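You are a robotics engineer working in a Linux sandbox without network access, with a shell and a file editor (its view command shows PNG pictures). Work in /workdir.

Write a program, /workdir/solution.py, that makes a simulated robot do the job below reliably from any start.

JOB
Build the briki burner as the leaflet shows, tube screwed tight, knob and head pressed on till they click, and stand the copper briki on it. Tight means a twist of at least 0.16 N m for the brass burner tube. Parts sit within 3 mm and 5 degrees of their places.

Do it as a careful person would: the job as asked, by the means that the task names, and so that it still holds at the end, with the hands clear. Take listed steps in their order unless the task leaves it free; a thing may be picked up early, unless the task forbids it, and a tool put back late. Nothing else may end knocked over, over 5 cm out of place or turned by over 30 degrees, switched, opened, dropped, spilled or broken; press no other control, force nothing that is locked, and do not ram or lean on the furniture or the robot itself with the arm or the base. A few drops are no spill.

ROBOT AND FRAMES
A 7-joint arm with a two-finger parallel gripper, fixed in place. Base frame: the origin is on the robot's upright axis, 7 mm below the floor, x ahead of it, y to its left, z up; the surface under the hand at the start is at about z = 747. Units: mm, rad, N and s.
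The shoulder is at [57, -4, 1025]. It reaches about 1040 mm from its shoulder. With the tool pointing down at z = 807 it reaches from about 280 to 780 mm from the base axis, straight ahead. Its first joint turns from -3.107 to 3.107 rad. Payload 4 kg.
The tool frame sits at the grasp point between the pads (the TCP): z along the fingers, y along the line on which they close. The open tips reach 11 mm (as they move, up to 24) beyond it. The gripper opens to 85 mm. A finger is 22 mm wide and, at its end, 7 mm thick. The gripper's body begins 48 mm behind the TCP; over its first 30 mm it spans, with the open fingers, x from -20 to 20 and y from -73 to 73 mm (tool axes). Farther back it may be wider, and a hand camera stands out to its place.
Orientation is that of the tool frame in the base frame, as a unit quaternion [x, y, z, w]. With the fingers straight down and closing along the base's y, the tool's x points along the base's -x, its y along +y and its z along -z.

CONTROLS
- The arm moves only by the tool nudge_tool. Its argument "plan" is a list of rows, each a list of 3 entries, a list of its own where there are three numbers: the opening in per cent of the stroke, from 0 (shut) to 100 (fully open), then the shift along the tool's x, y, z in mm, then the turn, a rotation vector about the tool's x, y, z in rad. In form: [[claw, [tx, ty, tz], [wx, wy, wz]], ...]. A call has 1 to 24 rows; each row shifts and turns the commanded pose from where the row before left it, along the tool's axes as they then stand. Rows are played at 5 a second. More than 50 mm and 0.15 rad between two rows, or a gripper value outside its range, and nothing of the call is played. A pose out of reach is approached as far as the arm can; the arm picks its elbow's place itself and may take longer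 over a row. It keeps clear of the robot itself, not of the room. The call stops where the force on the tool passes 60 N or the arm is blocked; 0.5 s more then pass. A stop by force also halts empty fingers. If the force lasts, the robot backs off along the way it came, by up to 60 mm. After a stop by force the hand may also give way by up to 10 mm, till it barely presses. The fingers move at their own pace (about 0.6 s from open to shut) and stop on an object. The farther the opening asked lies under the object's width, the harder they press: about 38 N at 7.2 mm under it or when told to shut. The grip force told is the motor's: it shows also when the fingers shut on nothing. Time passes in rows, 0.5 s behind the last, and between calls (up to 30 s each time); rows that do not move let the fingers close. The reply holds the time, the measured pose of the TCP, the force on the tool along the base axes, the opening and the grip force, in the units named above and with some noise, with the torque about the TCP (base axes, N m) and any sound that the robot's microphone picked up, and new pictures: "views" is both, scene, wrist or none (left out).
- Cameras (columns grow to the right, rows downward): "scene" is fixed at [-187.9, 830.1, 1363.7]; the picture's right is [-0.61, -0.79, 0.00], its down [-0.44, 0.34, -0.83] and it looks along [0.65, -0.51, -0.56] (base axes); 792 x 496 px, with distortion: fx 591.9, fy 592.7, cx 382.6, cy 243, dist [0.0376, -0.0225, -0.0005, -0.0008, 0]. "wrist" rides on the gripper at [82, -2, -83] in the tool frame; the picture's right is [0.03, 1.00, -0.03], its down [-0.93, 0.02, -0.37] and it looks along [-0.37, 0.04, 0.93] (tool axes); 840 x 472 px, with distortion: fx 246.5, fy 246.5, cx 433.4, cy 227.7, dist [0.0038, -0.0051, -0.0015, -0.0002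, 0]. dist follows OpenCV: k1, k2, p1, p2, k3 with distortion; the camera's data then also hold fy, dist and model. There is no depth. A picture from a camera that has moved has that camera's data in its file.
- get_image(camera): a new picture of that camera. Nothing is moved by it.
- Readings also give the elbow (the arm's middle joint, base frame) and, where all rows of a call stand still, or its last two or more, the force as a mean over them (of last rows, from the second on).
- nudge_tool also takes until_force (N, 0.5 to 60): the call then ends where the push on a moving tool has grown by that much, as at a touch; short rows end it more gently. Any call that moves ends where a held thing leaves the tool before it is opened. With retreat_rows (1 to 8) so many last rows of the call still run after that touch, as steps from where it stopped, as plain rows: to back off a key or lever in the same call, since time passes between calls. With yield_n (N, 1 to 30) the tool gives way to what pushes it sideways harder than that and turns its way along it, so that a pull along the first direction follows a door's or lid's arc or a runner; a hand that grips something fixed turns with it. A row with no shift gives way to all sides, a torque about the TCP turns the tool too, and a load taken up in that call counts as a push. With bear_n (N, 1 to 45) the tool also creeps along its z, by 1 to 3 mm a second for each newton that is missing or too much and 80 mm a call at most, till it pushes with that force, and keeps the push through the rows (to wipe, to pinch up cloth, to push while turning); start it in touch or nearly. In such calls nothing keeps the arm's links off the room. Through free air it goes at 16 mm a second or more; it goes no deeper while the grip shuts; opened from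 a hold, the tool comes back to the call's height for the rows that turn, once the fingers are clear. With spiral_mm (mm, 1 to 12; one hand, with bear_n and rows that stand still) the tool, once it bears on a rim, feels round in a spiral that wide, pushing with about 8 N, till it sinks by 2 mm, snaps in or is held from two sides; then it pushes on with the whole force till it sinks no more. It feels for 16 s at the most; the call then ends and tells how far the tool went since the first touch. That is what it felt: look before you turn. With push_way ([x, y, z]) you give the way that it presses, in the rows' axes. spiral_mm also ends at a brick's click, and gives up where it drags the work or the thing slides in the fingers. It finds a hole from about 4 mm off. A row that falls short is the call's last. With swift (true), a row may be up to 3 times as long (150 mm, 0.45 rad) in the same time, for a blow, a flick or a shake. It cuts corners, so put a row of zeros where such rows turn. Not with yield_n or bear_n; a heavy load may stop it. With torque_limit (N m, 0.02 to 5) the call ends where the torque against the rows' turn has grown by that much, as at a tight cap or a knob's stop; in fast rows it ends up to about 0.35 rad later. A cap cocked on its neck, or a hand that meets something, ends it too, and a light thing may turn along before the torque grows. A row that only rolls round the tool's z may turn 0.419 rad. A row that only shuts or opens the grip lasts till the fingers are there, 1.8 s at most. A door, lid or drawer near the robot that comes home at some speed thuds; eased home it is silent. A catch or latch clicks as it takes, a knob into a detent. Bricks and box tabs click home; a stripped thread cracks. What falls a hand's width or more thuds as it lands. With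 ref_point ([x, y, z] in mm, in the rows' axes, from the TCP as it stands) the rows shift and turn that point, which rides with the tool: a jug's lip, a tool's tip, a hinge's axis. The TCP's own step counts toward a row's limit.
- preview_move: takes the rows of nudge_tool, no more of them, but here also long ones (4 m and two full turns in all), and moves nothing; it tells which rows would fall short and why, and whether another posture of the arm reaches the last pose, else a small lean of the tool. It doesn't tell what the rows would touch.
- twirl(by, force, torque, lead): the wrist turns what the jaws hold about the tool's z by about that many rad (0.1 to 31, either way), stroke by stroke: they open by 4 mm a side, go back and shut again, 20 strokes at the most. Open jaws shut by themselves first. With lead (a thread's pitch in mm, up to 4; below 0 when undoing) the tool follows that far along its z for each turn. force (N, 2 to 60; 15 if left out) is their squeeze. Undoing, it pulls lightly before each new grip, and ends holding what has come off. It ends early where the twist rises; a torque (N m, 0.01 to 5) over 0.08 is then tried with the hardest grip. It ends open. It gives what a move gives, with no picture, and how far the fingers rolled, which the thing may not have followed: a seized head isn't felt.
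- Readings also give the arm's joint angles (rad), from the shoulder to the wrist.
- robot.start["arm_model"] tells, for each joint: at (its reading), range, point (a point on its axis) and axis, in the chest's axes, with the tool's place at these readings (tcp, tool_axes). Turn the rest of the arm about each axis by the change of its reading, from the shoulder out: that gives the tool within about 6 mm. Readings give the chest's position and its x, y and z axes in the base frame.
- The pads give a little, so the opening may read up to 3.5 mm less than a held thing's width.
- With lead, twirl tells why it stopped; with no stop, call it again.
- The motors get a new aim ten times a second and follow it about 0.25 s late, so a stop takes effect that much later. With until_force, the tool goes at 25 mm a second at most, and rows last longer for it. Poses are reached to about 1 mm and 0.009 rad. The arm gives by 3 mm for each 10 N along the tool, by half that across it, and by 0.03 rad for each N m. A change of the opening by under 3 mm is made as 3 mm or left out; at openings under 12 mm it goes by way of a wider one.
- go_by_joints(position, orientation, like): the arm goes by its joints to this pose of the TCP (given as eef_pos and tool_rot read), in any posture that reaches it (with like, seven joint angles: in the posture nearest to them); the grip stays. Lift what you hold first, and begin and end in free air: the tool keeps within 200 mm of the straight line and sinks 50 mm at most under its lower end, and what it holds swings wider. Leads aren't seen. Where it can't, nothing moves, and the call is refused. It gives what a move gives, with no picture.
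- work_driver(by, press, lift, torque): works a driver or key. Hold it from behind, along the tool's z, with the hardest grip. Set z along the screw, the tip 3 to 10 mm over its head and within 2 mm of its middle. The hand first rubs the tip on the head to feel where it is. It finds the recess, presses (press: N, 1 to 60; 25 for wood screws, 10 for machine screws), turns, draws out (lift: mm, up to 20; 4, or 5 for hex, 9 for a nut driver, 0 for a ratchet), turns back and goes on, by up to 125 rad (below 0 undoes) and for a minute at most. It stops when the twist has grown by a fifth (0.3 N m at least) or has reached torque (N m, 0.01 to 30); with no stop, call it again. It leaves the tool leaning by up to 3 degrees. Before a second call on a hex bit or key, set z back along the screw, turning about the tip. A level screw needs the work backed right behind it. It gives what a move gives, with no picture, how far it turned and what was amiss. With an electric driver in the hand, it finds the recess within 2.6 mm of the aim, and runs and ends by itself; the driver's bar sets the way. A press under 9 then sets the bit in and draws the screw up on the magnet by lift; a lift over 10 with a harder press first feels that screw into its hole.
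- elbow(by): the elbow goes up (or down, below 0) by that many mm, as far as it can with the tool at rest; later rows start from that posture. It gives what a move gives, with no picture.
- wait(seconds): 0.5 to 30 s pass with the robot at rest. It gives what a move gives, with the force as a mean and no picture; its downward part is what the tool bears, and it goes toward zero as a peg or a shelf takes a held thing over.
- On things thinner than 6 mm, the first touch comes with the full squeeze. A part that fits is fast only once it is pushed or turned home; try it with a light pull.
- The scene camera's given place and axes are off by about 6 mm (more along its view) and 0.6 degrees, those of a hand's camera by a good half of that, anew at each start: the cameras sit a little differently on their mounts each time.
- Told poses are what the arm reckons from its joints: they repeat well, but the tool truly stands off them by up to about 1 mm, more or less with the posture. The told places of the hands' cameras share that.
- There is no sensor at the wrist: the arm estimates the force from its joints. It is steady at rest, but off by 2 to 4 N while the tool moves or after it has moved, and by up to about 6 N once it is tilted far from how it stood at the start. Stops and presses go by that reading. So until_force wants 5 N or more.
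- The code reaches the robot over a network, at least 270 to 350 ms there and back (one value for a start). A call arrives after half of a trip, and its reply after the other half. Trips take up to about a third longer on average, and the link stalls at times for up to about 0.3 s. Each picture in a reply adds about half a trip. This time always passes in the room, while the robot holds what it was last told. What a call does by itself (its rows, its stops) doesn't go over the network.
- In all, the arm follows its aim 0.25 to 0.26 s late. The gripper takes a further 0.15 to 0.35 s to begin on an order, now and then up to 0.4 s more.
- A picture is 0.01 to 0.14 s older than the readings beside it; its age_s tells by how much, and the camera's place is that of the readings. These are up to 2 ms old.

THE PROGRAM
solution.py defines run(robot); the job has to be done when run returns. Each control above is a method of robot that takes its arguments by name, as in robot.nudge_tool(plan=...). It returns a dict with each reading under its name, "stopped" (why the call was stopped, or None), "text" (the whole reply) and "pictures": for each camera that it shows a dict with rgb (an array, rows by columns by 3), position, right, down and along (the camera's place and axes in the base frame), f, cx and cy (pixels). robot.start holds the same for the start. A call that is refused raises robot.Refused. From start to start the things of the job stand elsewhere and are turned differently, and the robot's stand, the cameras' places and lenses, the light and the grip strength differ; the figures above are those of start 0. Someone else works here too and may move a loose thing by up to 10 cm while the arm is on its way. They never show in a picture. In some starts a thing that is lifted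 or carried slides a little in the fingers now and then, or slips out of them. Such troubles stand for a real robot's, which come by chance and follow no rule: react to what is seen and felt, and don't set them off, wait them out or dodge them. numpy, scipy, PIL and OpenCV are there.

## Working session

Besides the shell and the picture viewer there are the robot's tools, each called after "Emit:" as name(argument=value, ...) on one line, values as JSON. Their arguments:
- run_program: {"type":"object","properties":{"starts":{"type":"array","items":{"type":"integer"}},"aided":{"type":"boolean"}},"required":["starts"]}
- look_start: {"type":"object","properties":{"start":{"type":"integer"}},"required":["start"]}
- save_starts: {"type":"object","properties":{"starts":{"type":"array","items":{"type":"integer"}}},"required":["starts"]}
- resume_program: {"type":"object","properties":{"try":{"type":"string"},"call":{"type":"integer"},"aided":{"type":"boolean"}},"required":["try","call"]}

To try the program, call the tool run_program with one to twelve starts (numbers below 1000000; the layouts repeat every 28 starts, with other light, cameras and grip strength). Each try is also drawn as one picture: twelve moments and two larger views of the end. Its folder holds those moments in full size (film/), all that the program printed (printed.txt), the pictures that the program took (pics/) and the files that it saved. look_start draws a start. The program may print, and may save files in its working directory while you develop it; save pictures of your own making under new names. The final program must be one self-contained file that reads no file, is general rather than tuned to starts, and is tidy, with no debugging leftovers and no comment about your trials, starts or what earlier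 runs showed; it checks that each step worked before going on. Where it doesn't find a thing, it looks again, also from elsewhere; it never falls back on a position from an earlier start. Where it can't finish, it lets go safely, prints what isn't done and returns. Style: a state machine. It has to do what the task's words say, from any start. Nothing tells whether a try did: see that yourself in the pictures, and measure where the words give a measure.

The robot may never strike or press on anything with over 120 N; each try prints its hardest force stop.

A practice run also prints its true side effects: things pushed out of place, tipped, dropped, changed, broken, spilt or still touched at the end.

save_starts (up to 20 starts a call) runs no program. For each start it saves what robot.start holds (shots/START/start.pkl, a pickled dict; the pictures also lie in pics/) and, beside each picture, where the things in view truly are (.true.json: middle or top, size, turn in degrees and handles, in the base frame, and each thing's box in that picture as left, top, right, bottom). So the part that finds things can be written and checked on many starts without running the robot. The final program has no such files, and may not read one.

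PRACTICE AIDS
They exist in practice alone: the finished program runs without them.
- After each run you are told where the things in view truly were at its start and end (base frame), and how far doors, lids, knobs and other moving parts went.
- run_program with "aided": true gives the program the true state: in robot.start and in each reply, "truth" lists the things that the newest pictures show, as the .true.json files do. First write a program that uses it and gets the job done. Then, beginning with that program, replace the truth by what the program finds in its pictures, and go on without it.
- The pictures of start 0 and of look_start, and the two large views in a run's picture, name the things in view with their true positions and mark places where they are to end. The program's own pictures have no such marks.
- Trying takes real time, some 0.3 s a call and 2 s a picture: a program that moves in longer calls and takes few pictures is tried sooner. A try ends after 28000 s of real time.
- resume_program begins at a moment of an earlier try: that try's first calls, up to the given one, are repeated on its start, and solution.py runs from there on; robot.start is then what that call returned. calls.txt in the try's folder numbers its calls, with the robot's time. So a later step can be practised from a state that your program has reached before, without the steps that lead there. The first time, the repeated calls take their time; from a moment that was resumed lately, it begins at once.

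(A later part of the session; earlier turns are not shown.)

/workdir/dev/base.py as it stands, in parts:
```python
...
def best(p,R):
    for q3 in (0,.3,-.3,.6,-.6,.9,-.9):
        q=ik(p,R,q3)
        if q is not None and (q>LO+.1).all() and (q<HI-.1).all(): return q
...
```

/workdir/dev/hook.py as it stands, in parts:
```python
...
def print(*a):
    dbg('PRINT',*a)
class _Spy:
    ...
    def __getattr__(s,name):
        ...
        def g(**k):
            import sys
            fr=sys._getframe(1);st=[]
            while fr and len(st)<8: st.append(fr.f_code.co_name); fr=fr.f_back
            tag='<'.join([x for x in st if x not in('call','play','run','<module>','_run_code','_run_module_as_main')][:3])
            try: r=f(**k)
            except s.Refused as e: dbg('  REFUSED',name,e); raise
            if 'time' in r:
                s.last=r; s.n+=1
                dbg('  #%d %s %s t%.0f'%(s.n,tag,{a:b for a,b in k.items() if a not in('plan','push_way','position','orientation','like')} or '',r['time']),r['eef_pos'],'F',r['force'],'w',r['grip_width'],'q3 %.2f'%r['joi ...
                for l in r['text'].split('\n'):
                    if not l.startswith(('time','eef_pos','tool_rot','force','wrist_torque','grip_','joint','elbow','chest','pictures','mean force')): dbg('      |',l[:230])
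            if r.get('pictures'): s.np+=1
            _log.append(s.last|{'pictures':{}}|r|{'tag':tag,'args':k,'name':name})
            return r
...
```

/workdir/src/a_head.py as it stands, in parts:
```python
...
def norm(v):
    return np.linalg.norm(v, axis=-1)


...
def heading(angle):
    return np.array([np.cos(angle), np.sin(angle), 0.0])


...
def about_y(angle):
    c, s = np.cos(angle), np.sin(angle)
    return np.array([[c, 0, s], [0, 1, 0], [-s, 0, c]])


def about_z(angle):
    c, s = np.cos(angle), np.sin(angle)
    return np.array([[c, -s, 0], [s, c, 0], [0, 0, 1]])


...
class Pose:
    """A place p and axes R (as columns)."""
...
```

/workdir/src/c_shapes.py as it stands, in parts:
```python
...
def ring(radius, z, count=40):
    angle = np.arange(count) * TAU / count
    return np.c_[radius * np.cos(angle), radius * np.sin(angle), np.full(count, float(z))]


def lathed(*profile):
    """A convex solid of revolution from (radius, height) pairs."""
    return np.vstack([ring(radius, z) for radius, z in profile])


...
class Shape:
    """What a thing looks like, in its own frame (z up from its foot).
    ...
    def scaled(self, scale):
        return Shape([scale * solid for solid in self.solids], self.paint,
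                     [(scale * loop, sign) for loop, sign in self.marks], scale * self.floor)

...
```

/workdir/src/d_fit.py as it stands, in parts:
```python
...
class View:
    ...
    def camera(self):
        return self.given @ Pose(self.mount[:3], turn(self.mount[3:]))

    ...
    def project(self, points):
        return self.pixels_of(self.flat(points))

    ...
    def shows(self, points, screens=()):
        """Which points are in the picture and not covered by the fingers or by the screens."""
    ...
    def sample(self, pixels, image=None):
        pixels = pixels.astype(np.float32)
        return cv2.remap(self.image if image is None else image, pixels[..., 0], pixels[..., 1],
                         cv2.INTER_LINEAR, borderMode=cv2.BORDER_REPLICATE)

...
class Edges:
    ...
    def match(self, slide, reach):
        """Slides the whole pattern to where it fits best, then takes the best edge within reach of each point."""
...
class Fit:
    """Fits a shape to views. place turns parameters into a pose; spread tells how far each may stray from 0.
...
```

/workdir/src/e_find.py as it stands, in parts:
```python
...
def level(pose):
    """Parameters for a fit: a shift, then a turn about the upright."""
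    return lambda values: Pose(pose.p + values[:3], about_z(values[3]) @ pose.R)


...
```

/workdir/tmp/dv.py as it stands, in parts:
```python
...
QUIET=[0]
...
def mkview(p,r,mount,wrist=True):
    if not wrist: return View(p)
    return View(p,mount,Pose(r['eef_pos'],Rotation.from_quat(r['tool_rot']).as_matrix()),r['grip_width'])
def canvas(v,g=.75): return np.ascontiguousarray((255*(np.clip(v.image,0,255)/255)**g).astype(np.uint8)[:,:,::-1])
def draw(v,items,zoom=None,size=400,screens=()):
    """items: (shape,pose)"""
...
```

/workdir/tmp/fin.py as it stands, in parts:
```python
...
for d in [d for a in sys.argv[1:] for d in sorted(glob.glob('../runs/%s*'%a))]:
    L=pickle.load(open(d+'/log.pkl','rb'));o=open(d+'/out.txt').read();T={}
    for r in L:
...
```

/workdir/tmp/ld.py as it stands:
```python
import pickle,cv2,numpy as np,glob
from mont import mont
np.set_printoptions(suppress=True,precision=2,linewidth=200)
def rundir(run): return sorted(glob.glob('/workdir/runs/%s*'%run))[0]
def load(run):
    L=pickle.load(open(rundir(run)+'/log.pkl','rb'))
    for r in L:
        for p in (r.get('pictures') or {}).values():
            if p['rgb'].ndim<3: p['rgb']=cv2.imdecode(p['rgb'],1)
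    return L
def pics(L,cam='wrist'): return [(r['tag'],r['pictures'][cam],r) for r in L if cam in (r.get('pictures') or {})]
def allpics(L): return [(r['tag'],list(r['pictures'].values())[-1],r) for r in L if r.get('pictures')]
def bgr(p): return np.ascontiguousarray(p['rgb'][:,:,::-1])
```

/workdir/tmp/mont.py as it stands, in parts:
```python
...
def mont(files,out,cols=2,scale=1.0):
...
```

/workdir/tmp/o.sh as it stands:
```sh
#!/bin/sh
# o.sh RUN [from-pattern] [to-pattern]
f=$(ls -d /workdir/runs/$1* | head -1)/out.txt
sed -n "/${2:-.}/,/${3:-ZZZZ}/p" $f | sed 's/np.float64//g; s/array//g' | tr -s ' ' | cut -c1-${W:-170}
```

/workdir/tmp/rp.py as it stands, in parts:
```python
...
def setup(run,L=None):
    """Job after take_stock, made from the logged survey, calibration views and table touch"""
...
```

View /workdir/runs/030_start78/film.png

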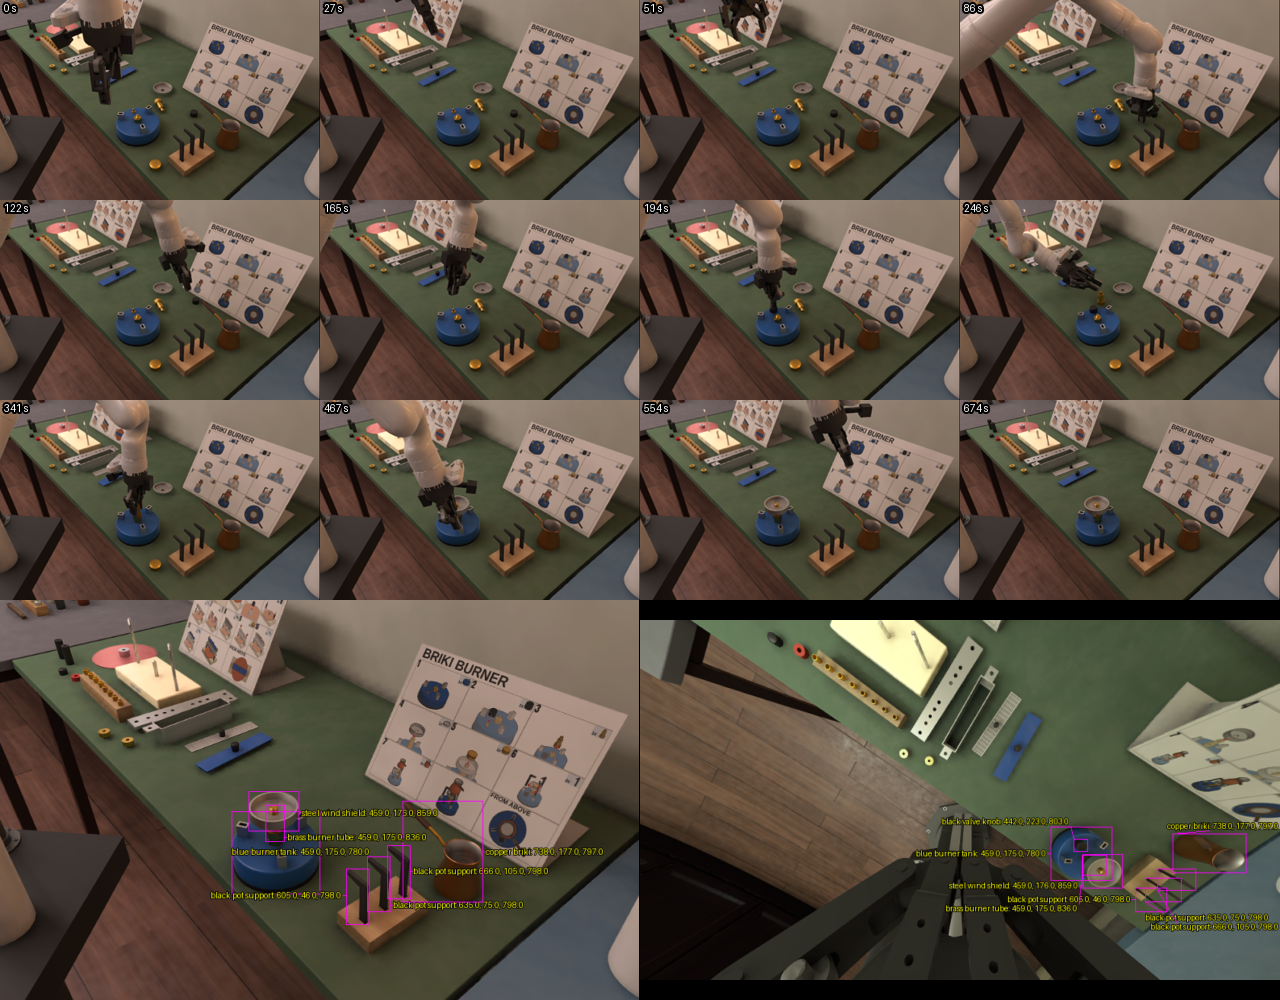

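```bash
cd /workdir && W=150 tmp/o.sh 030_start83 "STATE choose support" | grep -v 'go<move\|swing\|grip<' | head -120; grep -n "stopped" runs/030_start69/out.txt | grep -v "as much as was asked" | cut -c1-200
```

```text
STATE choose support 1
grasp 1.31 ('0.13', ([ 0.55, 1. , 0. , 0.94, -0.06, 1.03, 0.32]))
STATE approach support 1
sight block [ 0.63 0.44 0. -0. ] q 1.00 in 0.97 shown 0.77 ERR [-0.3 0.5 -0.2] -0.2 tilt 0
sight block [-0.03 -0.15 0. 0. ] q 1.00 in 0.97 shown 0.70 ERR [-0.3 0.3 -0.2] -0.2 tilt 0
STATE pick support 1
 #129 go<feel<pick {'until_force': 10} t455 [652.1, 379.3, 832.7] F [0.2, 0.5, 0.9] w 24.1 q3 -0.05
STATE carry support 1
 TRUE support 1 [-5.52 -0.45 22.1 ] tilt 4 vs 0 w 5.6
tank [-0.62 -1.04 0. 0. ] q 1.00 n 41 shown 0.53 ERR [-0.3 0.5 0. ] 0.1 tilt 0
STATE lower support 1
 #133 go<feel<lower {'until_force': 9} t464 [447.0, 481.0, 926.7] F [0.9, 0.1, 0.1] w 0.0 q3 -0.08
 | stopped in row 8: the held thing left the tool; the commanded pose is now the measured one
PRINT support 1: it slipped out of the fingers
STATE recover support 1
STATE find support 1
spot drum (([422.54, 434.93, 741.36]), (0.32136592258125635))
tank [0.25 0.02 0. 0. ] q 1.00 n 40 shown 0.39 ERR [-0.2 -0.1 0. ] 0.1 tilt 0
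tank [ 0.34 -0.01 0. 0.01] q 1.00 n 44 shown 0.43 ERR [-0.1 -0.1 0. ] 120.0 tilt 0
STATE check support 1
seated support 1 [-0.57 0.4 -4.65 0. ] q 0.18 in 0.24 shown 1.00 ERR [ -51.7 -109.4 62. ] 176.1 tilt 90
seated support 1 [-1.77 -0.51 4.8 0. ] q 0.44 in 0.75 shown 1.00 ERR [ -52.9 -110.3 71.5] 176.1 tilt 90
check [-1.77 -0.51 4.8 ] False
STATE go_on support 1
STATE choose support 2
grasp 1.40 ('0.13', ([ 0.49, 1.04, 0. , 0.86, -0.07, 1.08, 0.37]))
STATE approach support 2
sight block [-0.29 0.01 0. 0. ] q 1.00 in 0.97 shown 0.84 ERR [-0.6 0.3 -0.2] 0.1 tilt 0
sight block [ 0.07 -0.11 0. -0. ] q 1.00 in 0.97 shown 0.72 ERR [-0.5 0.2 -0.2] 0.0 tilt 0
STATE pick support 2
 #142 go<feel<pick {'until_force': 10} t485 [679.9, 353.0, 832.6] F [0.1, 0.1, 1.1] w 24.1 q3 -0.02
STATE carry support 2
 TRUE support 2 [ 0.23 -0.36 0.08] tilt 1 vs 0 w 5.6
tank [-0.02 -0.1 0. -0. ] q 1.00 n 33 shown 0.44 ERR [-0.2 -0.2 0. ] 0.1 tilt 0
STATE lower support 2
 #146 go<feel<lower {'until_force': 9} t500 [449.1, 392.4, 911.8] F [0.1, 0.7, 0.2] w 5.6 q3 0.02
 TRUE support 2 [-0.72 -0.04 -1.08] tilt 1 vs 0 w 5.6
tank [ 0.02 0.27 0. -0. ] q 1.00 n 21 shown 0.22 ERR [-0.2 0.1 0. ] 0.0 tilt 0
 #147 go<feel<lower {'until_force': 7.0} t502 [449.3, 393.1, 905.8] F [-0.6, 0.8, 0.8] w 5.6 q3 0.02
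 #148 go<feel<lower {'until_force': 7.0} t504 [449.6, 393.0, 890.2] F [0.6, 0.2, 0.0] w 5.6 q3 0.03
 | stopped in row 8: the force on the tool changed by as much as was asked; the commanded pose now lies on the row's line, as far along as the tool go
height 21.8 entry 22.6
 TRUE support 2 [ 0.1 -0.11 -0.54] tilt 1 vs 0 w 5.6
 #149 bear<lower {'bear_n': 12, 'spiral_mm': 3} t523 [446.0, 395.3, 867.9] F [5.7, -5.3, 9.5] w 5.6 q3 0.07
 | the tool went since the first touch: [-3.5, 1.9, 0.0]
height -0.4
 TRUE support 2 [-0.22 0.04 -1.14] tilt 2 vs 1 w 5.6
STATE release support 2
STATE check support 2
seated support 2 [-0.17 0.17 3.2 0. ] q 0.92 in 0.98 shown 0.89 ERR [ 1.2 -1.6 2.9] 0.0 tilt 2
check [-0.17 0.17 3.2 ] False
STATE go_on support 2
STATE choose support 3
grasp 1.04 ('0.13', ([ 0.44, 1.08, 0. , 0.76, -0.08, 1.13, 0.43]))
STATE approach support 3
sight block [-0.37 -0.35 0. 0. ] q 1.00 in 0.98 shown 0.95 ERR [ 0.1 -0.1 -0.2] 0.1 tilt 0
sight block [ 0.2 -0.03 0. 0. ] q 1.00 in 0.98 shown 0.89 ERR [ 0.3 -0.1 -0.2] 0.1 tilt 0
STATE pick support 3
 #157 go<feel<pick {'until_force': 10} t544 [707.8, 327.5, 832.8] F [-1.0, 0.2, 0.4] w 24.1 q3 -0.02
STATE carry support 3
 TRUE support 3 [ 0.04 0.15 -0.29] tilt 1 vs 0 w 5.6
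tank [-1.32 0.82 0. -0.01] q 1.00 n 29 shown 0.39 ERR [-0.5 -0.1 0. ] -0.4 tilt 0
STATE lower support 3
 #162 go<feel<lower {'until_force': 9} t559 [372.0, 434.0, 910.8] F [0.7, 1.2, -0.1] w 5.6 q3 0.00
 TRUE support 3 [ 0.61 -0.35 -1.42] tilt 1 vs 0 w 5.6
tank [ 0.1 0.17 0. -0. ] q 1.00 n 21 shown 0.22 ERR [-0.4 0.1 0. ] -0.5 tilt 0
 #163 go<feel<lower {'until_force': 7.0} t561 [372.5, 435.3, 904.7] F [0.9, -0.4, 0.7] w 5.6 q3 0.00
 #164 go<feel<lower {'until_force': 7.0} t565 [372.4, 435.2, 868.3] F [2.2, 0.7, 0.1] w 5.6 q3 -0.01
 | stopped in row 15: the force on the tool changed by as much as was asked; the commanded pose now lies on the row's line, as far along as the tool g
height -0.6 entry 22.6
 TRUE support 3 [ 0.35 -0.54 -0.85] tilt 0 vs 0 w 5.6
STATE release support 3
STATE check support 3
seated support 3 [-0.11 0.27 -0.11 0. ] q 0.94 in 0.98 shown 1.00 ERR [-0.3 0.3 -0.5] 0.5 tilt 0
check [-0.11 0.27 -0.11] False
STATE go_on support 3
STATE choose briki
grasp 0.37 ('0.00', ([ 0.51, 0.77, 0. , 1.49, -0. , 0.88, 1.55]))
STATE approach briki
sight briki [-0.07 -0.12 0. 0.02] q 0.81 in 0.98 shown 1.00 ERR [-0.6 -0.4 -0.3] -1.1 tilt 0
sight briki [0.25 0.33 0. 0.01] q 0.65 in 0.98 shown 1.00 ERR [-0.3 -0.1 -0.3] -1.6 tilt 0
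STATE pick briki
 #171 go<feel<pick {'until_force': 10} t581 [526.7, 263.7, 816.2] F [0.9, -0.2, 1.0] w 76.8 q3 0.01
STATE carry briki
 TRUE briki [-0.39 -0.76 -0.45] tilt 0 vs 0 w 54.3
tank [0. 0. 0. 0.] q 0.00 n 0 shown 0.00 ERR [-0.4 0.1 0. ] -0.5 tilt 0
drum [-0.06 0.19 0. 0. ] q 0.85 n 41 in 0.86
STATE lower briki
 #176 go<feel<lower {'until_force': 9} t596 [422.0, 435.9, 965.0] F [0.0, 1.8, -0.1] w 54.3 q3 0.03
 #177 go<feel<lower {'until_force': 7.0} t598 [422.0, 436.1, 959.1] F [0.5, 0.2, 0.1] w 54.3 q3 0.03
 #178 go<feel<lower {'until_force': 7.0} t600 [422.0, 436.5, 944.8] F [-0.2, 0.7, 1.4] w 54.3 q3 0.03
 | stopped in row 8: the force on the tool changed by as much as was asked; the commanded pose now lies on the row's line, as far along as the tool go
height -0.3 entry 0.0
 TRUE briki [ 0.47 -1.19 -0.34] tilt 0 vs 0 w 54.3
STATE release briki
STATE check briki
seated briki [6.84 1.16 0. 0. ] q 0.11 in 0.28 shown 1.00 ERR [-102.8 -129.4 128.1] -9.2 tilt 0
seated briki [ 0.31 -0.97 0. 0.02] q 0.30 in 0.67 shown 1.00 ERR [-109.3 -131.5 128.1] -8.1 tilt 0
seated briki [ 0.07 -0.6 0. 0.01] q 0.68 in 0.80 shown 1.00 ERR [-109.6 -131.2 128.1] -9.0 tilt 0
check [ 0.07 -0.6 0. ] False
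STATE go_on briki
STATE finish briki
 | out of reach, approached as far as the arm can: row 10 (row 10: joint 6 at its end (1 is at the shoulder); short by 7.0 mm and 0.017 rad)
 | out of reach, approached as far as the arm can: row 1 (row 1: joint 6 at its end (1 is at the shoulder); short by 5.0 mm and 0.017 rad)
 | out of reach, approached as far as the arm can: row 1 (row 1: joint 6 at its end (1 is at the shoulder); short by 5.0 mm and 0.017 rad)
PRINT The burner is built and the briki stands on it.
140:      | stopped: the twist at the wrist rose to the torque asked for
247:      | stopped in row 2: the force on the tool passed its limit at 60 N (the readings are from after the stop); the commanded pose is now the measured one
295:      | stopped in row 8: it sank and bears again, or is held from two sides; the commanded pose is now the measured one
404:      | stopped in row 8: it sank and bears again, or is held from two sides; the commanded pose is now the measured one
517:      | stopped in row 8: it sank and bears again, or is held from two sides; the commanded pose is now the measured one
```

View /workdir/runs/030_start83/film.png

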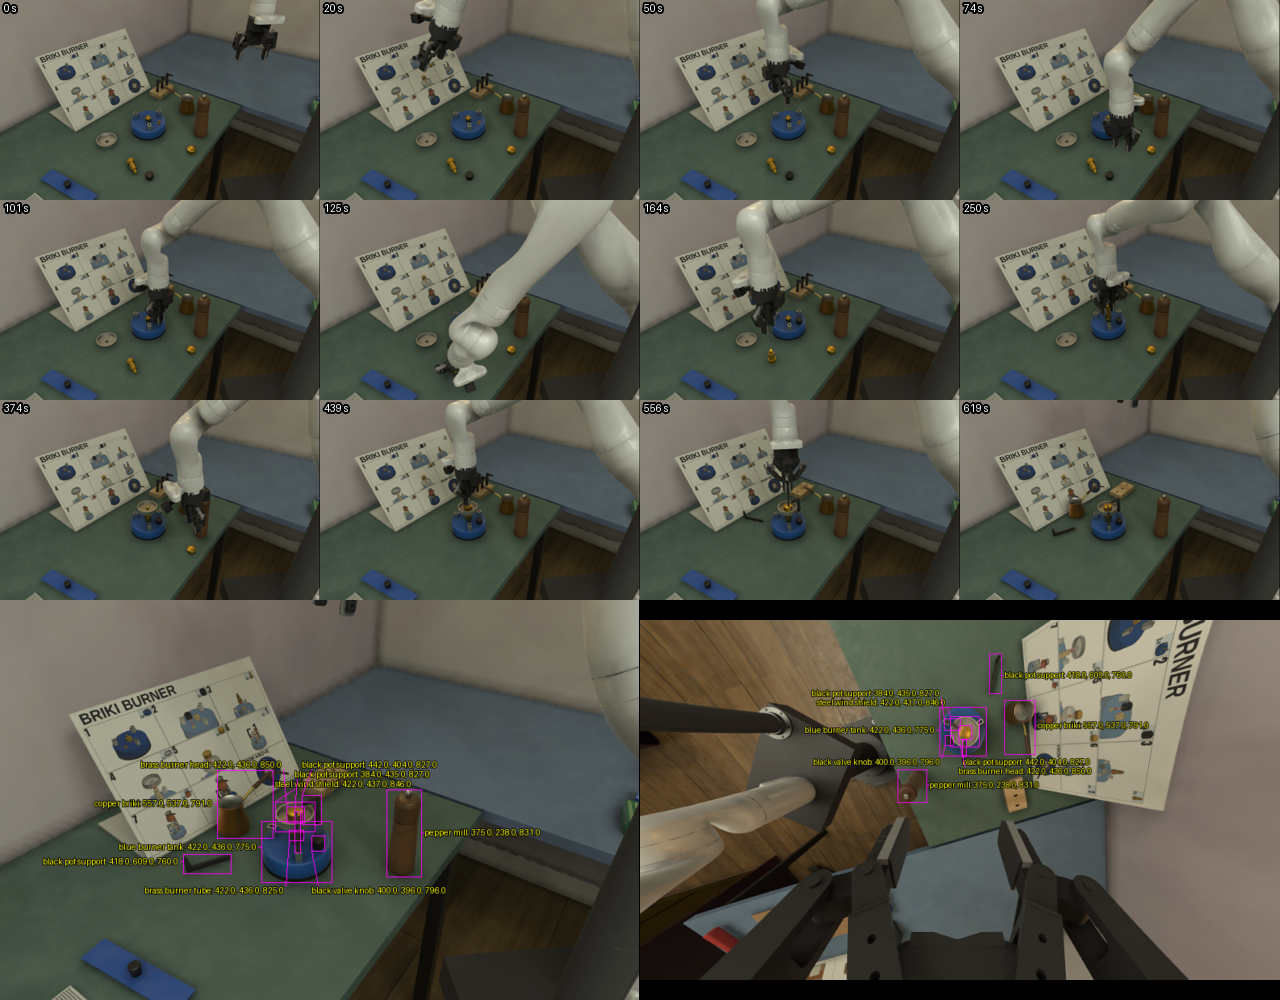

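```bash
cd /workdir; python3 - <<'E'
import glob,re,collections,numpy as np
D=collections.defaultdict(list)
for f in sorted(glob.glob('runs/02[5-7]*/out.txt')+glob.glob('runs/030*/out.txt')):
    for l in open(f):
        m=re.match(r'seated (\w+).* q ([\d.]+) in ([\d.]+) shown ([\d.]+)',l)
        if m: D[m[1]].append((float(m[2]),float(m[3]),float(m[4]),f[5:16]))
for k,v in D.items():
    v.sort(key=lambda x:x[0]*x[1]);print(k,len(v),'median',np.median([x[:3] for x in v],0));print('   ',v[:9])
E
W=130 tmp/o.sh 030_start79 "STATE choose support" | grep -E 'STATE (choose|check|find)|grasp|height|slots' | head -70
```

```text
knob 50 median [0.925 0.84  1.   ]
    [(1.0, 0.53, 1.0, '030_start80'), (0.89, 0.61, 1.0, '026_start70'), (0.95, 0.59, 1.0, '030_start80'), (0.91, 0.63, 1.0, '030_start77'), (0.72, 0.8, 1.0, '026_start66'), (0.86, 0.72, 1.0, '026_start68'), (0.86, 0.72, 1.0, '030_start78'), (0.97, 0.65, 1.0, '026_start70'), (0.78, 0.81, 1.0, '026_start66')]
tube 28 median [1.   0.98 1.  ]
    [(0.86, 0.98, 1.0, '026_start70'), (0.88, 0.98, 1.0, '026_start74'), (0.9, 0.98, 1.0, '027_start64'), (0.95, 0.98, 1.0, '030_start77'), (1.0, 0.98, 1.0, '025_start57'), (1.0, 0.98, 1.0, '025_start62'), (1.0, 0.98, 1.0, '026_start63'), (1.0, 0.98, 1.0, '026_start64'), (1.0, 0.98, 1.0, '026_start65')]
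shield 28 median [0.945 0.805 1.   ]
    [(0.79, 0.76, 1.0, '030_start60'), (0.92, 0.67, 1.0, '030_start82'), (0.8, 0.82, 1.0, '027_start64'), (0.96, 0.69, 1.0, '026_start73'), (0.84, 0.79, 1.0, '026_start66'), (0.8, 0.83, 1.0, '026_start64'), (0.95, 0.72, 1.0, '030_start76'), (0.81, 0.85, 1.0, '030_start64'), (0.97, 0.71, 1.0, '026_start74')]
head 53 median [0.8  0.92 1.  ]
    [(0.0, 0.14, 1.0, '026_start72'), (0.0, 0.15, 1.0, '026_start72'), (0.0, 0.14, 1.0, '026_start72'), (0.0, 0.16, 1.0, '026_start72'), (0.13, 0.2, 1.0, '026_start72'), (0.68, 0.73, 1.0, '030_start60'), (0.72, 0.72, 1.0, '025_start57'), (0.72, 0.75, 1.0, '025_start57'), (0.77, 0.72, 1.0, '030_start60')]
support 79 median [0.93 0.98 1.  ]
    [(0.18, 0.24, 1.0, '030_start83'), (0.44, 0.75, 1.0, '030_start83'), (0.43, 0.98, 1.0, '027_start75'), (0.97, 0.61, 1.0, '026_start74'), (0.71, 0.84, 1.0, '030_start80'), (0.65, 0.98, 1.0, '027_start64'), (0.7, 0.95, 1.0, '030_start59'), (0.68, 0.98, 1.0, '026_start64'), (0.71, 0.94, 1.0, '026_start68')]
briki 28 median [0.655 0.97  1.   ]
    [(0.11, 0.28, 1.0, '030_start83'), (0.3, 0.67, 1.0, '030_start83'), (0.52, 0.92, 1.0, '030_start82'), (0.55, 0.98, 0.7, '030_start76'), (0.68, 0.8, 1.0, '030_start83'), (0.57, 0.96, 1.0, '030_start79'), (0.56, 0.98, 1.0, '026_start71'), (0.6, 0.95, 1.0, '026_start73'), (0.61, 0.95, 1.0, '030_start77')]
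STATE choose support 1
grasp 1.39 ('0.00', ([ 0.29, 1.17, 0. , 0.51, -0.01, 1.51, -0.18]))
height -0.8 entry 25.8
STATE check support 1
STATE choose support 2
grasp 1.31 ('0.13', ([ 0.37, 1.05, 0. , 0.78, 0.02, 1.23, -0.27]))
height -0.5 entry 25.8
STATE check support 2
STATE choose support 3
grasp inf None
grasp 2.15 ('0.13', ([ 0.24, 1. , 0. , 0.9 , 0.01, 1.17, -0.13]))
height -0.1 entry 20.6
STATE find support 3
slots [0.88 0.07 0.06]
STATE choose support 3
grasp inf None
grasp 2.14 ('0.13', ([ 0.24, 1. , 0. , 0.9 , 0.01, 1.17, -0.14]))
height 0.3 entry 20.6
STATE find support 3
slots [0.94 0.07 0.04]
STATE choose support 3
grasp inf None
grasp 2.16 ('0.13', ([ 0.24, 1. , 0. , 0.89, 0.01, 1.17, -0.13]))
height -0.4 entry 20.6
STATE find support 3
slots [0.91 0.1 0.06]
STATE choose support 3
grasp inf None
grasp 2.21 ('0.13', ([ 0.24, 1. , 0. , 0.89, 0.01, 1.17, -0.13]))
height 0.0 entry 20.6
STATE find support 3
slots [0.94 0.08 0.06]
STATE choose support 3
grasp inf None
grasp 1.99 ('0.13', ([ 0.24, 0.99, 0. , 0.91, 0.01, 1.16, -0.15]))
height -0.8 entry 20.6
STATE find support 3
slots [0.92 0.1 0.06]
STATE choose support 3
grasp inf None
grasp 2.01 ('0.13', ([ 0.24, 0.99, 0. , 0.91, 0.01, 1.16, -0.14]))
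height -0.1 entry 20.6
STATE find support 3
slots [0.94 0.07 0.05]
STATE choose support 3
grasp inf None
grasp 1.58 ('0.13', ([ 0.24, 0.99, 0. , 0.92, 0.01, 1.16, -0.15]))
height -0.4 entry 20.6
STATE find support 3
slots [0.06 0.12 0.95]
STATE choose support 3
grasp inf None
grasp 1.51 ('0.13', ([ 0.24, 0.98, 0. , 0.93, 0.01, 1.15, -0.16]))
height -0.4 entry 20.6
STATE find support 3
slots [0.94 0.06 0.06]
STATE choose support 3
grasp inf None
grasp 1.41 ('0.00', ([ 0.23, 1.11, 0. , 0.65, -0.01, 1.44, -0.16]))
height -0.5 entry 20.6
STATE find support 3
slots [0.95 0.09 0.06]
STATE choose support 3
grasp inf None
grasp 1.31 ('0.00', ([ 0.23, 1.1 , 0. , 0.66, -0.01, 1.43, -0.17]))
height 0.1 entry 20.6
STATE find support 3
slots [0.91 0.09 0.05]
STATE choose support 3
grasp inf None
```

```bash
cd /workdir && W=170 tmp/o.sh 030_start81 "STATE choose head" "STATE choose support" | grep -v 'swing<travel<look\|go<move<travel\|creep' | head -90; sed -n 236,256p runs/030_start69/out.txt | cut -c1-150
```

```text
STATE choose head
grasp 0.01 ('0.00', ([ 1.15, 0.98, 0. , 1.19, -0. , 0.97, -0.1 ]))
STATE approach head
 #106 grip<approach t412 [521.0, 475.0, 912.6] F [0.9, -1.0, -0.3] w 52.0 q3 -0.01
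sight head [ 0.01 -0.71 0. 0. ] q 0.95 in 0.91 shown 1.00 ERR [-0.4 -0.3 0.2] 0.0 tilt 0
 #108 go<move<approach t417 [310.4, 555.1, 817.7] F [-0.5, -0.4, -1.4] w 52.0 q3 -0.09
sight head [ 0.02 -0.57 0. 0. ] q 0.98 in 0.90 shown 1.00 ERR [-0.3 -0.9 0.2] 0.0 tilt 0
STATE pick head
 #109 go<move<pick t419 [309.9, 553.7, 807.8] F [0.0, 0.3, -0.8] w 52.0 q3 -0.09
 #110 go<feel<pick {'until_force': 10} t422 [310.0, 554.0, 773.4] F [0.1, 0.2, -0.1] w 52.0 q3 -0.08
 #111 grip<pick t424 [310.0, 554.0, 773.7] F [0.1, 0.1, 0.3] w 32.8 q3 -0.08
 #112 go<move<rise t425 [310.5, 554.2, 817.8] F [-0.3, 0.7, -1.9] w 32.8 q3 -0.09
STATE carry head
 | stopped in row 4: the held thing left the tool; the commanded pose is now the measured one
PRINT head: it slipped out of the fingers
STATE recover head
 #114 grip<recover t428 [310.5, 554.3, 899.1] F [0.2, 0.0, -0.7] w 0.0 q3 -0.10
 #115 go<move<rise t430 [310.2, 554.4, 949.4] F [0.9, -1.1, -1.1] w 0.0 q3 -0.10
STATE find head
spot head []
spot head []
spot head []
spot head []
STATE survey head
 #120 swing<survey<survey t459 [361.1, 358.1, 1083.5] F [1.5, -0.1, -1.6] w 0.0 q3 0.04
 #121 swing<survey<survey t462 [493.4, 174.5, 1083.6] F [0.2, 1.3, -1.1] w 0.0 q3 0.04
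 #122 swing<survey<survey t464 [624.9, 251.2, 1072.4] F [0.4, -0.2, -0.2] w 0.0 q3 0.02
 #123 swing<survey<survey t467 [473.4, 459.4, 1071.9] F [1.1, -0.5, -1.1] w 0.0 q3 -0.04
 #124 swing<survey<survey t470 [250.5, 588.0, 1072.0] F [1.0, -0.9, -2.0] w 0.0 q3 -0.03
 #125 swing<survey<survey t472 [156.5, 457.1, 1084.0] F [0.8, 0.3, -1.8] w 0.0 q3 -0.04
STATE take_stock head
spot drum (([520.84, 475.82, 745.86]), (0.2921759100012594))
tank [ 0.19 0.13 0. -0. ] q 1.00 n 139 shown 0.65 ERR [-1. 1. 0.] 0.4 tilt 0
tank [ 0.19 0.13 0. -0. ] q 1.00 n 139 shown 0.65 ERR [-1. 1. 0.] 0.4 tilt 0
spot block [([704.0, 319.0, 746.0], 0, 0.77), ([704.0, 319.0, 746.0], 0, 0.76)] 
slots [0.93 0.88 0.84]
spot briki [([543.0, 234.0, 746.0], 0, 0.58), ([543.0, 233.0, 746.0], 0, 0.51)] ERR [0.4 0.1 0.4] 0.1 tilt 0
spot head [([340.0, 272.0, 746.0], 0, 0.52), ([346.0, 268.0, 762.0], 87, 0.52), ([346.0, 269.0, 762.0], 87, 0.51)] ERR [ 1.9 -0.2 -6.8] 0.0 tilt 79
STATE choose head
grasp 0.17 ('0.00', ([ 0.77, 0.63, 0. , 2.04, -0. , 0.47, 0.01]))
STATE approach head
 #126 grip<approach t484 [156.9, 457.4, 1083.9] F [0.8, 0.3, -1.8] w 51.5 q3 -0.04
 #127 swing<travel<approach t486 [339.9, 271.4, 883.0] F [1.4, 0.9, 0.4] w 51.5 q3 0.02
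sight head [-6.5 0.28 0. 0. ] q 0.32 in 0.65 shown 1.00 ERR [-4.7 0.1 -6.8] 0.0 tilt 79
 #128 go<move<approach t488 [333.3, 272.3, 817.7] F [0.3, 0.2, -1.5] w 51.5 q3 0.01
sight head [-1.32 -1.38 0. 0. ] q 0.33 in 0.65 shown 1.00 ERR [-6. -1.3 -6.8] 0.0 tilt 79
STATE pick head
 #129 go<move<pick t490 [331.5, 271.1, 808.6] F [-0.5, 0.1, -1.3] w 51.5 q3 0.01
 #130 go<feel<pick {'until_force': 10} t493 [331.6, 270.7, 773.2] F [0.7, -0.7, -1.1] w 51.5 q3 0.01
 #131 grip<pick t495 [331.8, 270.9, 773.7] F [0.9, -0.9, -0.8] w 18.8 q3 0.01
 #132 grip<pick t497 [331.8, 270.9, 773.7] F [0.8, -0.8, -1.1] w 51.5 q3 0.01
PRINT head: the fingers did not close on it
STATE recover head
 #133 go<move<rise t499 [331.8, 270.7, 823.9] F [0.2, 0.0, -1.6] w 52.0 q3 0.01
STATE find head
spot head [([345.0, 267.0, 762.0], 87, 0.5), ([335.0, 279.0, 762.0], 87, 0.47), ([336.0, 279.0, 762.0], 87, 0.44)] ERR [ 0.4 -0.6 0.4] 0.0 tilt 83
spot head [([335.0, 279.0, 762.0], 87, 0.47), ([347.0, 269.0, 762.0], 87, 0.47), ([347.0, 269.0, 762.0], 87, 0.46)] ERR [ 2.5 -2.9 0.4] 0.0 tilt 83
spot head [([335.0, 279.0, 762.0], 87, 0.51), ([335.0, 279.0, 762.0], 87, 0.5), ([347.0, 269.0, 762.0], 87, 0.49)] ERR [ 2.8 -2.7 0.4] 0.0 tilt 83
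STATE choose head
grasp inf None
grasp 0.72 ('1.18', ([ 0.49, 0.69, 0. , 2. , -0.58, 0.63, -0.81]))
STATE approach head
 #137 grip<approach t525 [296.5, 291.4, 980.6] F [2.2, 0.0, -1.0] w 51.5 q3 0.02
 #138 swing<travel<approach t528 [348.3, 265.5, 884.8] F [0.3, 0.7, -2.0] w 51.5 q3 -0.01
sight head [ 0.31 -2.67 0. 0.03] q 0.32 in 0.80 shown 1.00 ERR [ 3.3 -5.2 0.4] 0.0 tilt 83
 #139 go<move<approach t530 [348.1, 262.6, 819.8] F [1.2, -1.2, -0.6] w 51.5 q3 -0.04
sight head [ 2.23 -0.41 0. -0.02] q 0.36 in 0.81 shown 1.00 ERR [ 5.4 -5.8 0.4] 0.0 tilt 83
STATE pick head
 #140 go<move<pick t532 [351.1, 261.9, 809.8] F [1.1, -0.9, -0.6] w 51.5 q3 -0.05
 #141 go<feel<pick {'until_force': 10} t535 [351.4, 262.0, 774.9] F [1.5, -0.9, -0.4] w 51.5 q3 -0.07
 #142 grip<pick t537 [351.5, 261.9, 775.1] F [1.5, -1.0, -0.3] w 29.5 q3 -0.07
 #143 go<move<rise t538 [351.4, 261.5, 820.5] F [0.2, 1.2, -0.9] w 0.0 q3 -0.04
 | stopped in row 4: the held thing left the tool; the commanded pose is now the measured one
PRINT head: it slipped out of the fingers
STATE recover head
 #144 grip<recover t540 [351.4, 261.5, 820.5] F [-0.1, 1.3, -0.7] w 0.0 q3 -0.04
 #145 go<move<rise t542 [352.1, 261.7, 870.7] F [1.3, -0.2, -1.4] w 0.0 q3 -0.01
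STATE find head
STATE survey head
 #146 go<move<survey t544 [351.9, 261.7, 1075.7] F [1.0, -0.7, -0.8] w 0.0 q3 0.02
 #147 swing<survey<survey t549 [480.5, 204.8, 1083.7] F [1.4, 1.7, -1.2] w 0.0 q3 -0.02
 #148 swing<survey<survey t552 [527.9, -16.7, 1083.7] F [0.6, -0.5, 0.5] w 0.0 q3 0.04
 #149 swing<survey<survey t555 [678.1, 0.2, 1072.1] F [1.6, 0.4, -0.4] w 0.0 q3 0.04
 #150 swing<survey<survey t557 [624.4, 251.7, 1072.5] F [2.1, 0.2, -1.0] w 0.0 q3 -0.01
 #151 swing<survey<survey t560 [472.8, 459.5, 1072.3] F [1.0, 0.3, -1.1] w 0.0 q3 -0.02
 #152 swing<survey<survey t563 [334.9, 378.0, 1083.9] F [1.0, 0.8, -0.3] w 0.0 q3 -0.09
STATE take_stock head
spot drum (([520.91, 475.74, 745.86]), (0.3079617483565447))
tank [0.16 0.14 0. 0. ] q 0.99 n 138 shown 0.64 ERR [-0.9 0.9 0. ] 0.4 tilt 0
tank [ 0.16 0.14 0. -0. ] q 0.99 n 138 shown 0.64 ERR [-0.9 0.9 0. ] 0.4 tilt 0
  #114 go<move<travel  t420 [462.0, 256.1, 916.7] F [-0.9, 0.4, 0.5] w 0.0 q3 0.01
  #115 go<feel<press {'until_force': 7.0} t424 [462.4, 256.3, 888.5] F [0.6, 0.5, 2.6] w 0.0 q3 0.01
      | stopped in row 12: the force on the tool changed by as much as was asked; the commanded pose now lies on the row's line, as far along as the t
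  #116 creep<push<press  t425 [462.5, 256.4, 888.5] F [0.3, 1.0, 6.4] w 0.0 q3 0.01
  #117 creep<push<press  t426 [462.5, 256.4, 888.2] F [-1.0, 0.3, 11.4] w 0.0 q3 0.01
  #118 creep<push<press  t427 [462.4, 256.2, 887.7] F [0.8, 0.6, 14.3] w 0.0 q3 0.01
  #119 creep<push<press  t428 [462.4, 256.6, 887.0] F [-0.2, -0.2, 19.0] w 0.0 q3 0.01
  #120 creep<push<press  t430 [462.5, 256.4, 886.1] F [-0.5, 0.0, 23.1] w 0.0 q3 0.01
  #121 creep<push<press  t431 [462.1, 256.2, 882.7] F [0.1, -0.3, 0.9] w 0.0 q3 0.01
      | heard: snap
      | stops so far: 1, the hardest at 60 N
      | stopped in row 2: the force on the tool passed its limit at 60 N (the readings are from after the stop); the commanded pose is now the measure
pressed -0.24892338026450034 True
  #122 go<move<rise  t433 [462.8, 256.8, 932.7] F [0.4, 0.5, -2.7] w 0.0 q3 0.01
      | stops so far: 1, the hardest at 60 N
STATE check head
seated head [-0.29  0.43 -5.7   0.  ] q 0.79 in 0.86 shown 0.89 ERR [-0.3  0.5  0.5] 0.0 tilt 0
check [0.16 0.57 0.33] True
STATE go_on head
STATE choose support 1
grasp 1.77 ('0.00', array([ 0.24,  1.22,  0.  ,  0.44,  0.05,  1.5 , -1.98]))
```

```bash
cd /workdir/tmp && cat > h1.py <<'E'
from rp import *
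QUIET[0]=1
job,L,P,V=setup('030_start81');b=job.bench;ims=[]
for k,p in enumerate(P):
    T=[t for t in p[2].get('truth',[]) if 'head' in t['name'] and t['tilt']>20]
    if not T: continue
    v=V(k);t=T[0];d=norm(v.camera.p-t['centre'])
    if d>340: continue
    print(k,p[0],t['centre'],t['tilt'],t['yaw'],t['size'],round(d))
    c=v.project(np.array(t['centre'],float));z=380/(60*v.focal[0]/d)
    M=np.array([[z,0,190-z*c[0]],[0,z,190-z*c[1]]]);im=cv2.warpAffine(canvas(v),M,(380,380),flags=cv2.INTER_CUBIC);cv2.putText(im,str(k),(4,16),0,.5,(0,255,255));ims.append(im)
mont(ims,'a.jpg',4);print(b.scale)
E
python3 h1.py
```

```text
42 look<sight<approach [338.0, 272.0, 762.0] 79 64.0 [33.0, 33.0, 19.0] 217
43 look<sight<approach [338.0, 272.0, 762.0] 79 64.0 [33.0, 33.0, 19.0] 156
44 look<look_at<looks_round [339.0, 275.0, 762.0] 83 43.0 [33.0, 33.0, 19.0] 255
45 look<look_at<looks_round [339.0, 275.0, 762.0] 83 43.0 [33.0, 33.0, 19.0] 320
46 look<look_at<looks_round [339.0, 275.0, 762.0] 83 43.0 [33.0, 33.0, 19.0] 319
47 look<sight<approach [339.0, 275.0, 762.0] 83 43.0 [33.0, 33.0, 19.0] 207
48 look<sight<approach [339.0, 275.0, 762.0] 83 43.0 [33.0, 33.0, 19.0] 158
0.9369147685857157
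```

View /workdir/tmp/a.jpg

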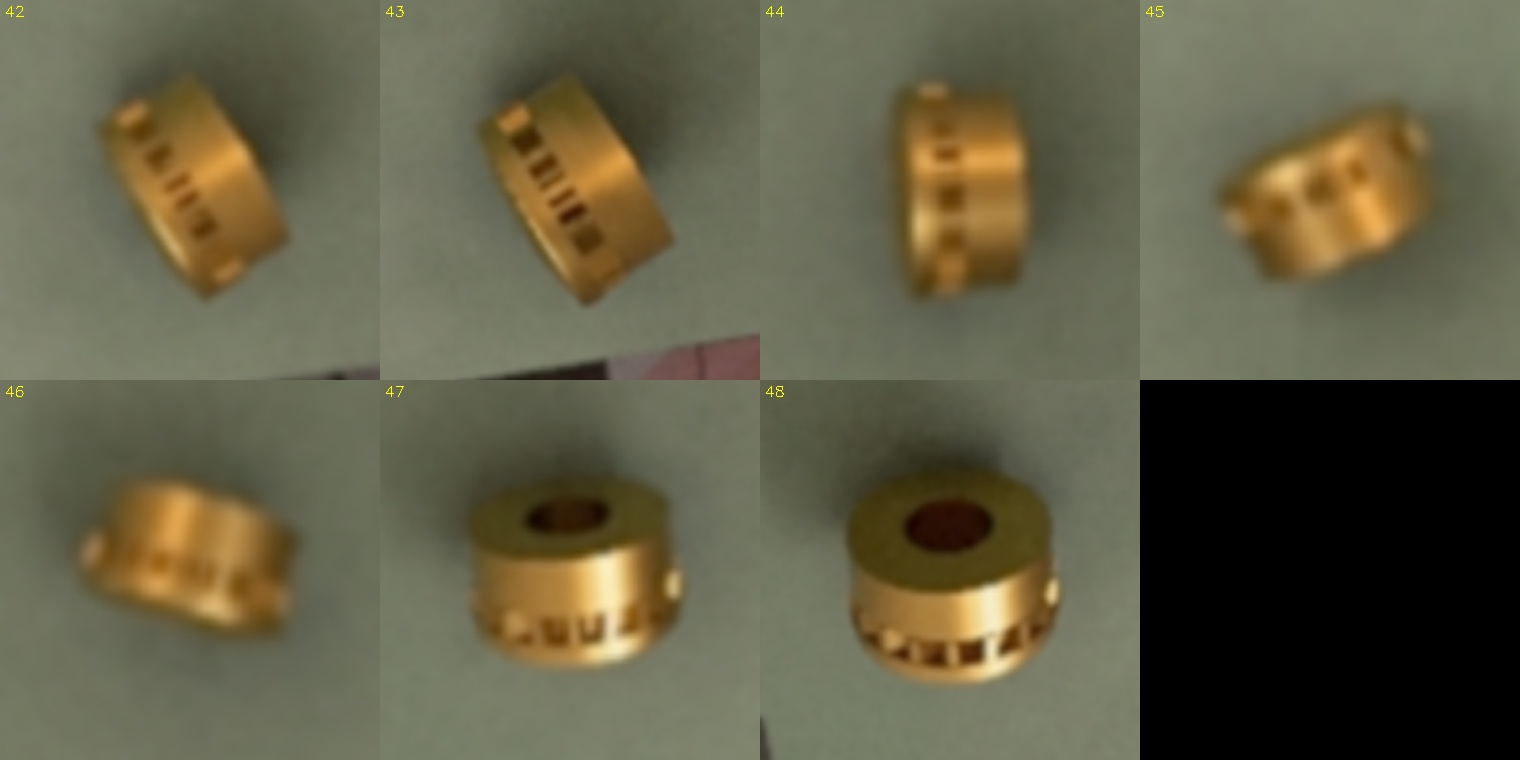

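View /workdir/tmp/leaf.jpg

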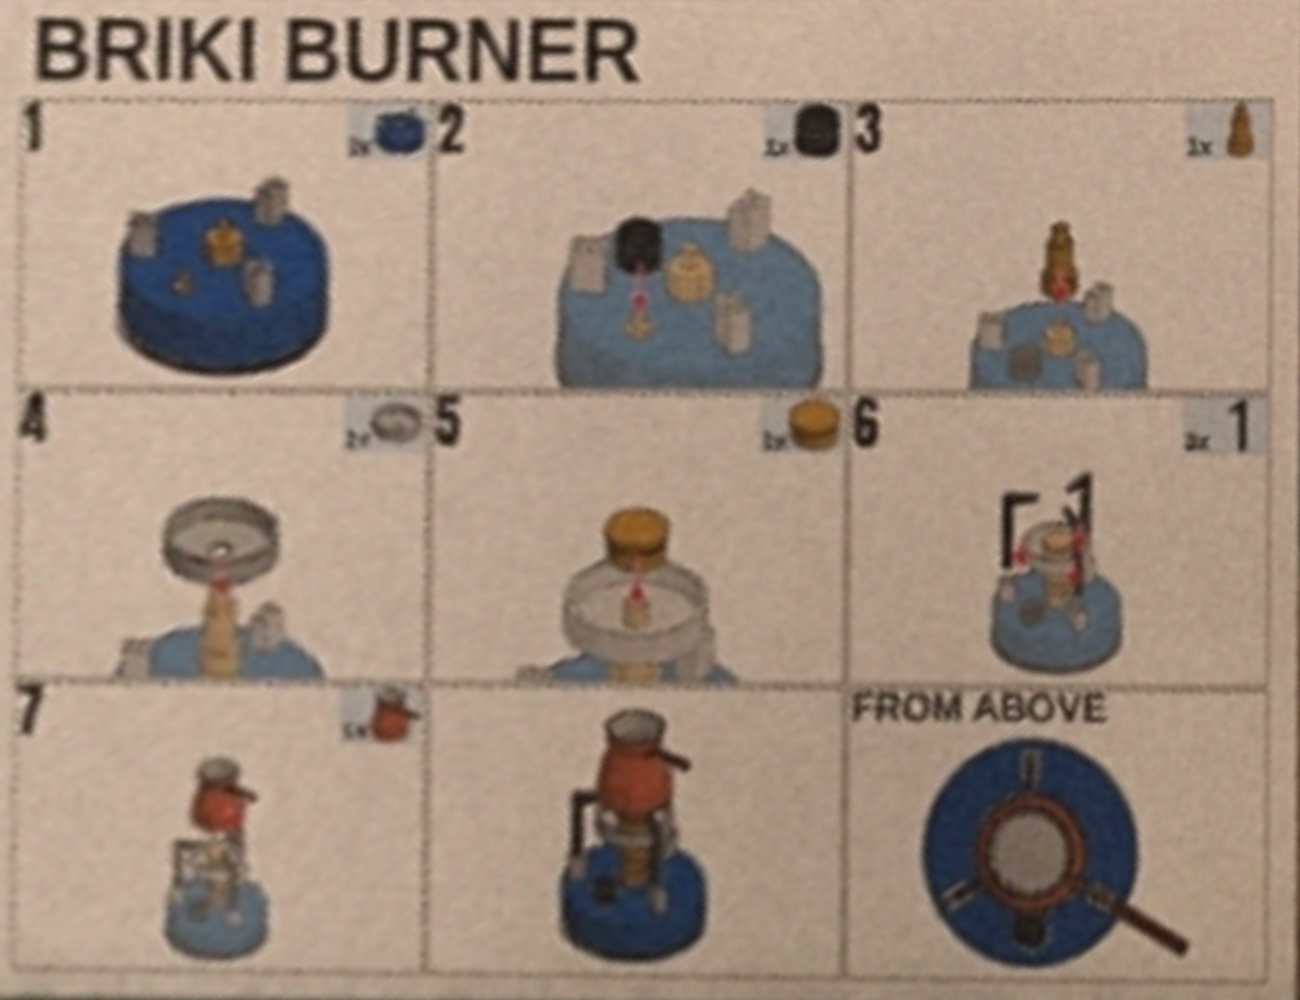

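```bash
cd /workdir/tmp && cat > h2.py <<'E'
from rp import *
QUIET[0]=1
job,L,P,V=setup('030_start81');b=job.bench
A=[V(k) for k in (42,43)];B=[V(k) for k in (44,45,46,47,48)]
for rb in (15,15.5,16,16.5):
  for zc,zt in ((12,17),(15,17),(15.5,18)):
    sh=Shape([lathed((rb,0),(rb,zc)),lathed((17.9,zc),(17.9,zt),(12,19),(1,20))],'brass',[(ring(17.8,zt+.1),0),(ring(rb,0),0),(ring(6.7,0),0)],floor=8).scaled(b.scale);o=[]
    for vs,c,ax,tl in ((A,[338,272,762],154,79),(B,[339,275,762],133,83)):
        for flip in (0,180):
            R=about_z(np.radians(ax+flip))@about_y(np.radians(tl));p=Pose(np.array(c)-R[:,2]*9.4,R)
            f=Fit(vs,sh,level(p),(4,4,1,.1),4);o+=[f.quality]
    print(rb,zc,zt,np.array(o))
rb,zc,zt=16,15,17
sh=Shape([lathed((rb,0),(rb,zc)),lathed((17.9,zc),(17.9,zt),(12,19),(1,20))],'brass',[(ring(17.8,zt+.1),0),(ring(rb,0),0),(ring(6.7,0),0)],floor=8).scaled(b.scale);ims=[]
for vs,c,ax,tl in ((A,[338,272,762],154,79),(B,[339,275,762],133,83)):
    R=about_z(np.radians(ax))@about_y(np.radians(tl));p=Pose(np.array(c)-R[:,2]*9.4,R);f=Fit(vs,sh,level(p),(4,4,1,.1),4);print(f.values)
    ims+=[draw(v,[(sh,f.pose)],size=300) for v in vs]
mont(ims,'a.jpg',4)
E
OMP_NUM_THREADS=1 python3 h2.py
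cat > lf.py <<'E'
from dv import *
ims=[]
for d in sorted(glob.glob('/workdir/runs/026*')+glob.glob('/workdir/runs/030*'))[::2]:
    L=pickle.load(open(d+'/log.pkl','rb'))[:30];best=None
    for r in L:
        p=(r.get('pictures') or {}).get('wrist')
        T=[t for t in r.get('truth') or [] if t['name']=='briki burner leaflet']
        if not p or not T: continue
        p['rgb']=cv2.imdecode(p['rgb'],1);v=mkview(p,r,None);t=T[0];c=np.array(t['centre']);y=np.radians(t['yaw']);ex=heading(y);ey=heading(y+np.pi/2)*np.cos(.94)+Z*np.sin(.94)
        g=c+np.linspace(-215,215,380)[None,:,None]*ex+np.linspace(185,-150,296)[:,None,None]*ey
        s=v.shows(g[::10,::10]).mean()**4/norm(v.camera.p-c)
        if not best or s>best[0]: best=s,v.sample(v.project(g))
    im=np.ascontiguousarray(np.clip(best[1]*230/np.percentile(best[1],90),0,255).astype(np.uint8)[:,:,::-1]);cv2.putText(im,d[-2:],(340,16),0,.6,(0,0,255));ims.append(im)
mont(ims,'b.jpg',4)
E
python3 lf.py
```

```text
15 12 17 [0.42 0.38 0.43 0.41]
15 15 17 [0.43 0.38 0.43 0.42]
15 15.5 18 [0.61 0.36 0.45 0.39]
15.5 12 17 [0.49 0.41 0.55 0.42]
15.5 15 17 [0.5  0.41 0.51 0.42]
15.5 15.5 18 [0.63 0.36 0.51 0.41]
16 12 17 [0.57 0.4  0.66 0.42]
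16 15 17 [0.56 0.4  0.64 0.44]
16 15.5 18 [0.7  0.39 0.63 0.41]
16.5 12 17 [0.56 0.45 0.66 0.46]
16.5 15 17 [0.59 0.46 0.62 0.43]
16.5 15.5 18 [0.72 0.43 0.7  0.42]
[1.02 2.23 3.78 0.06]
[ 0.91 -1.47  2.52  0.01]
```

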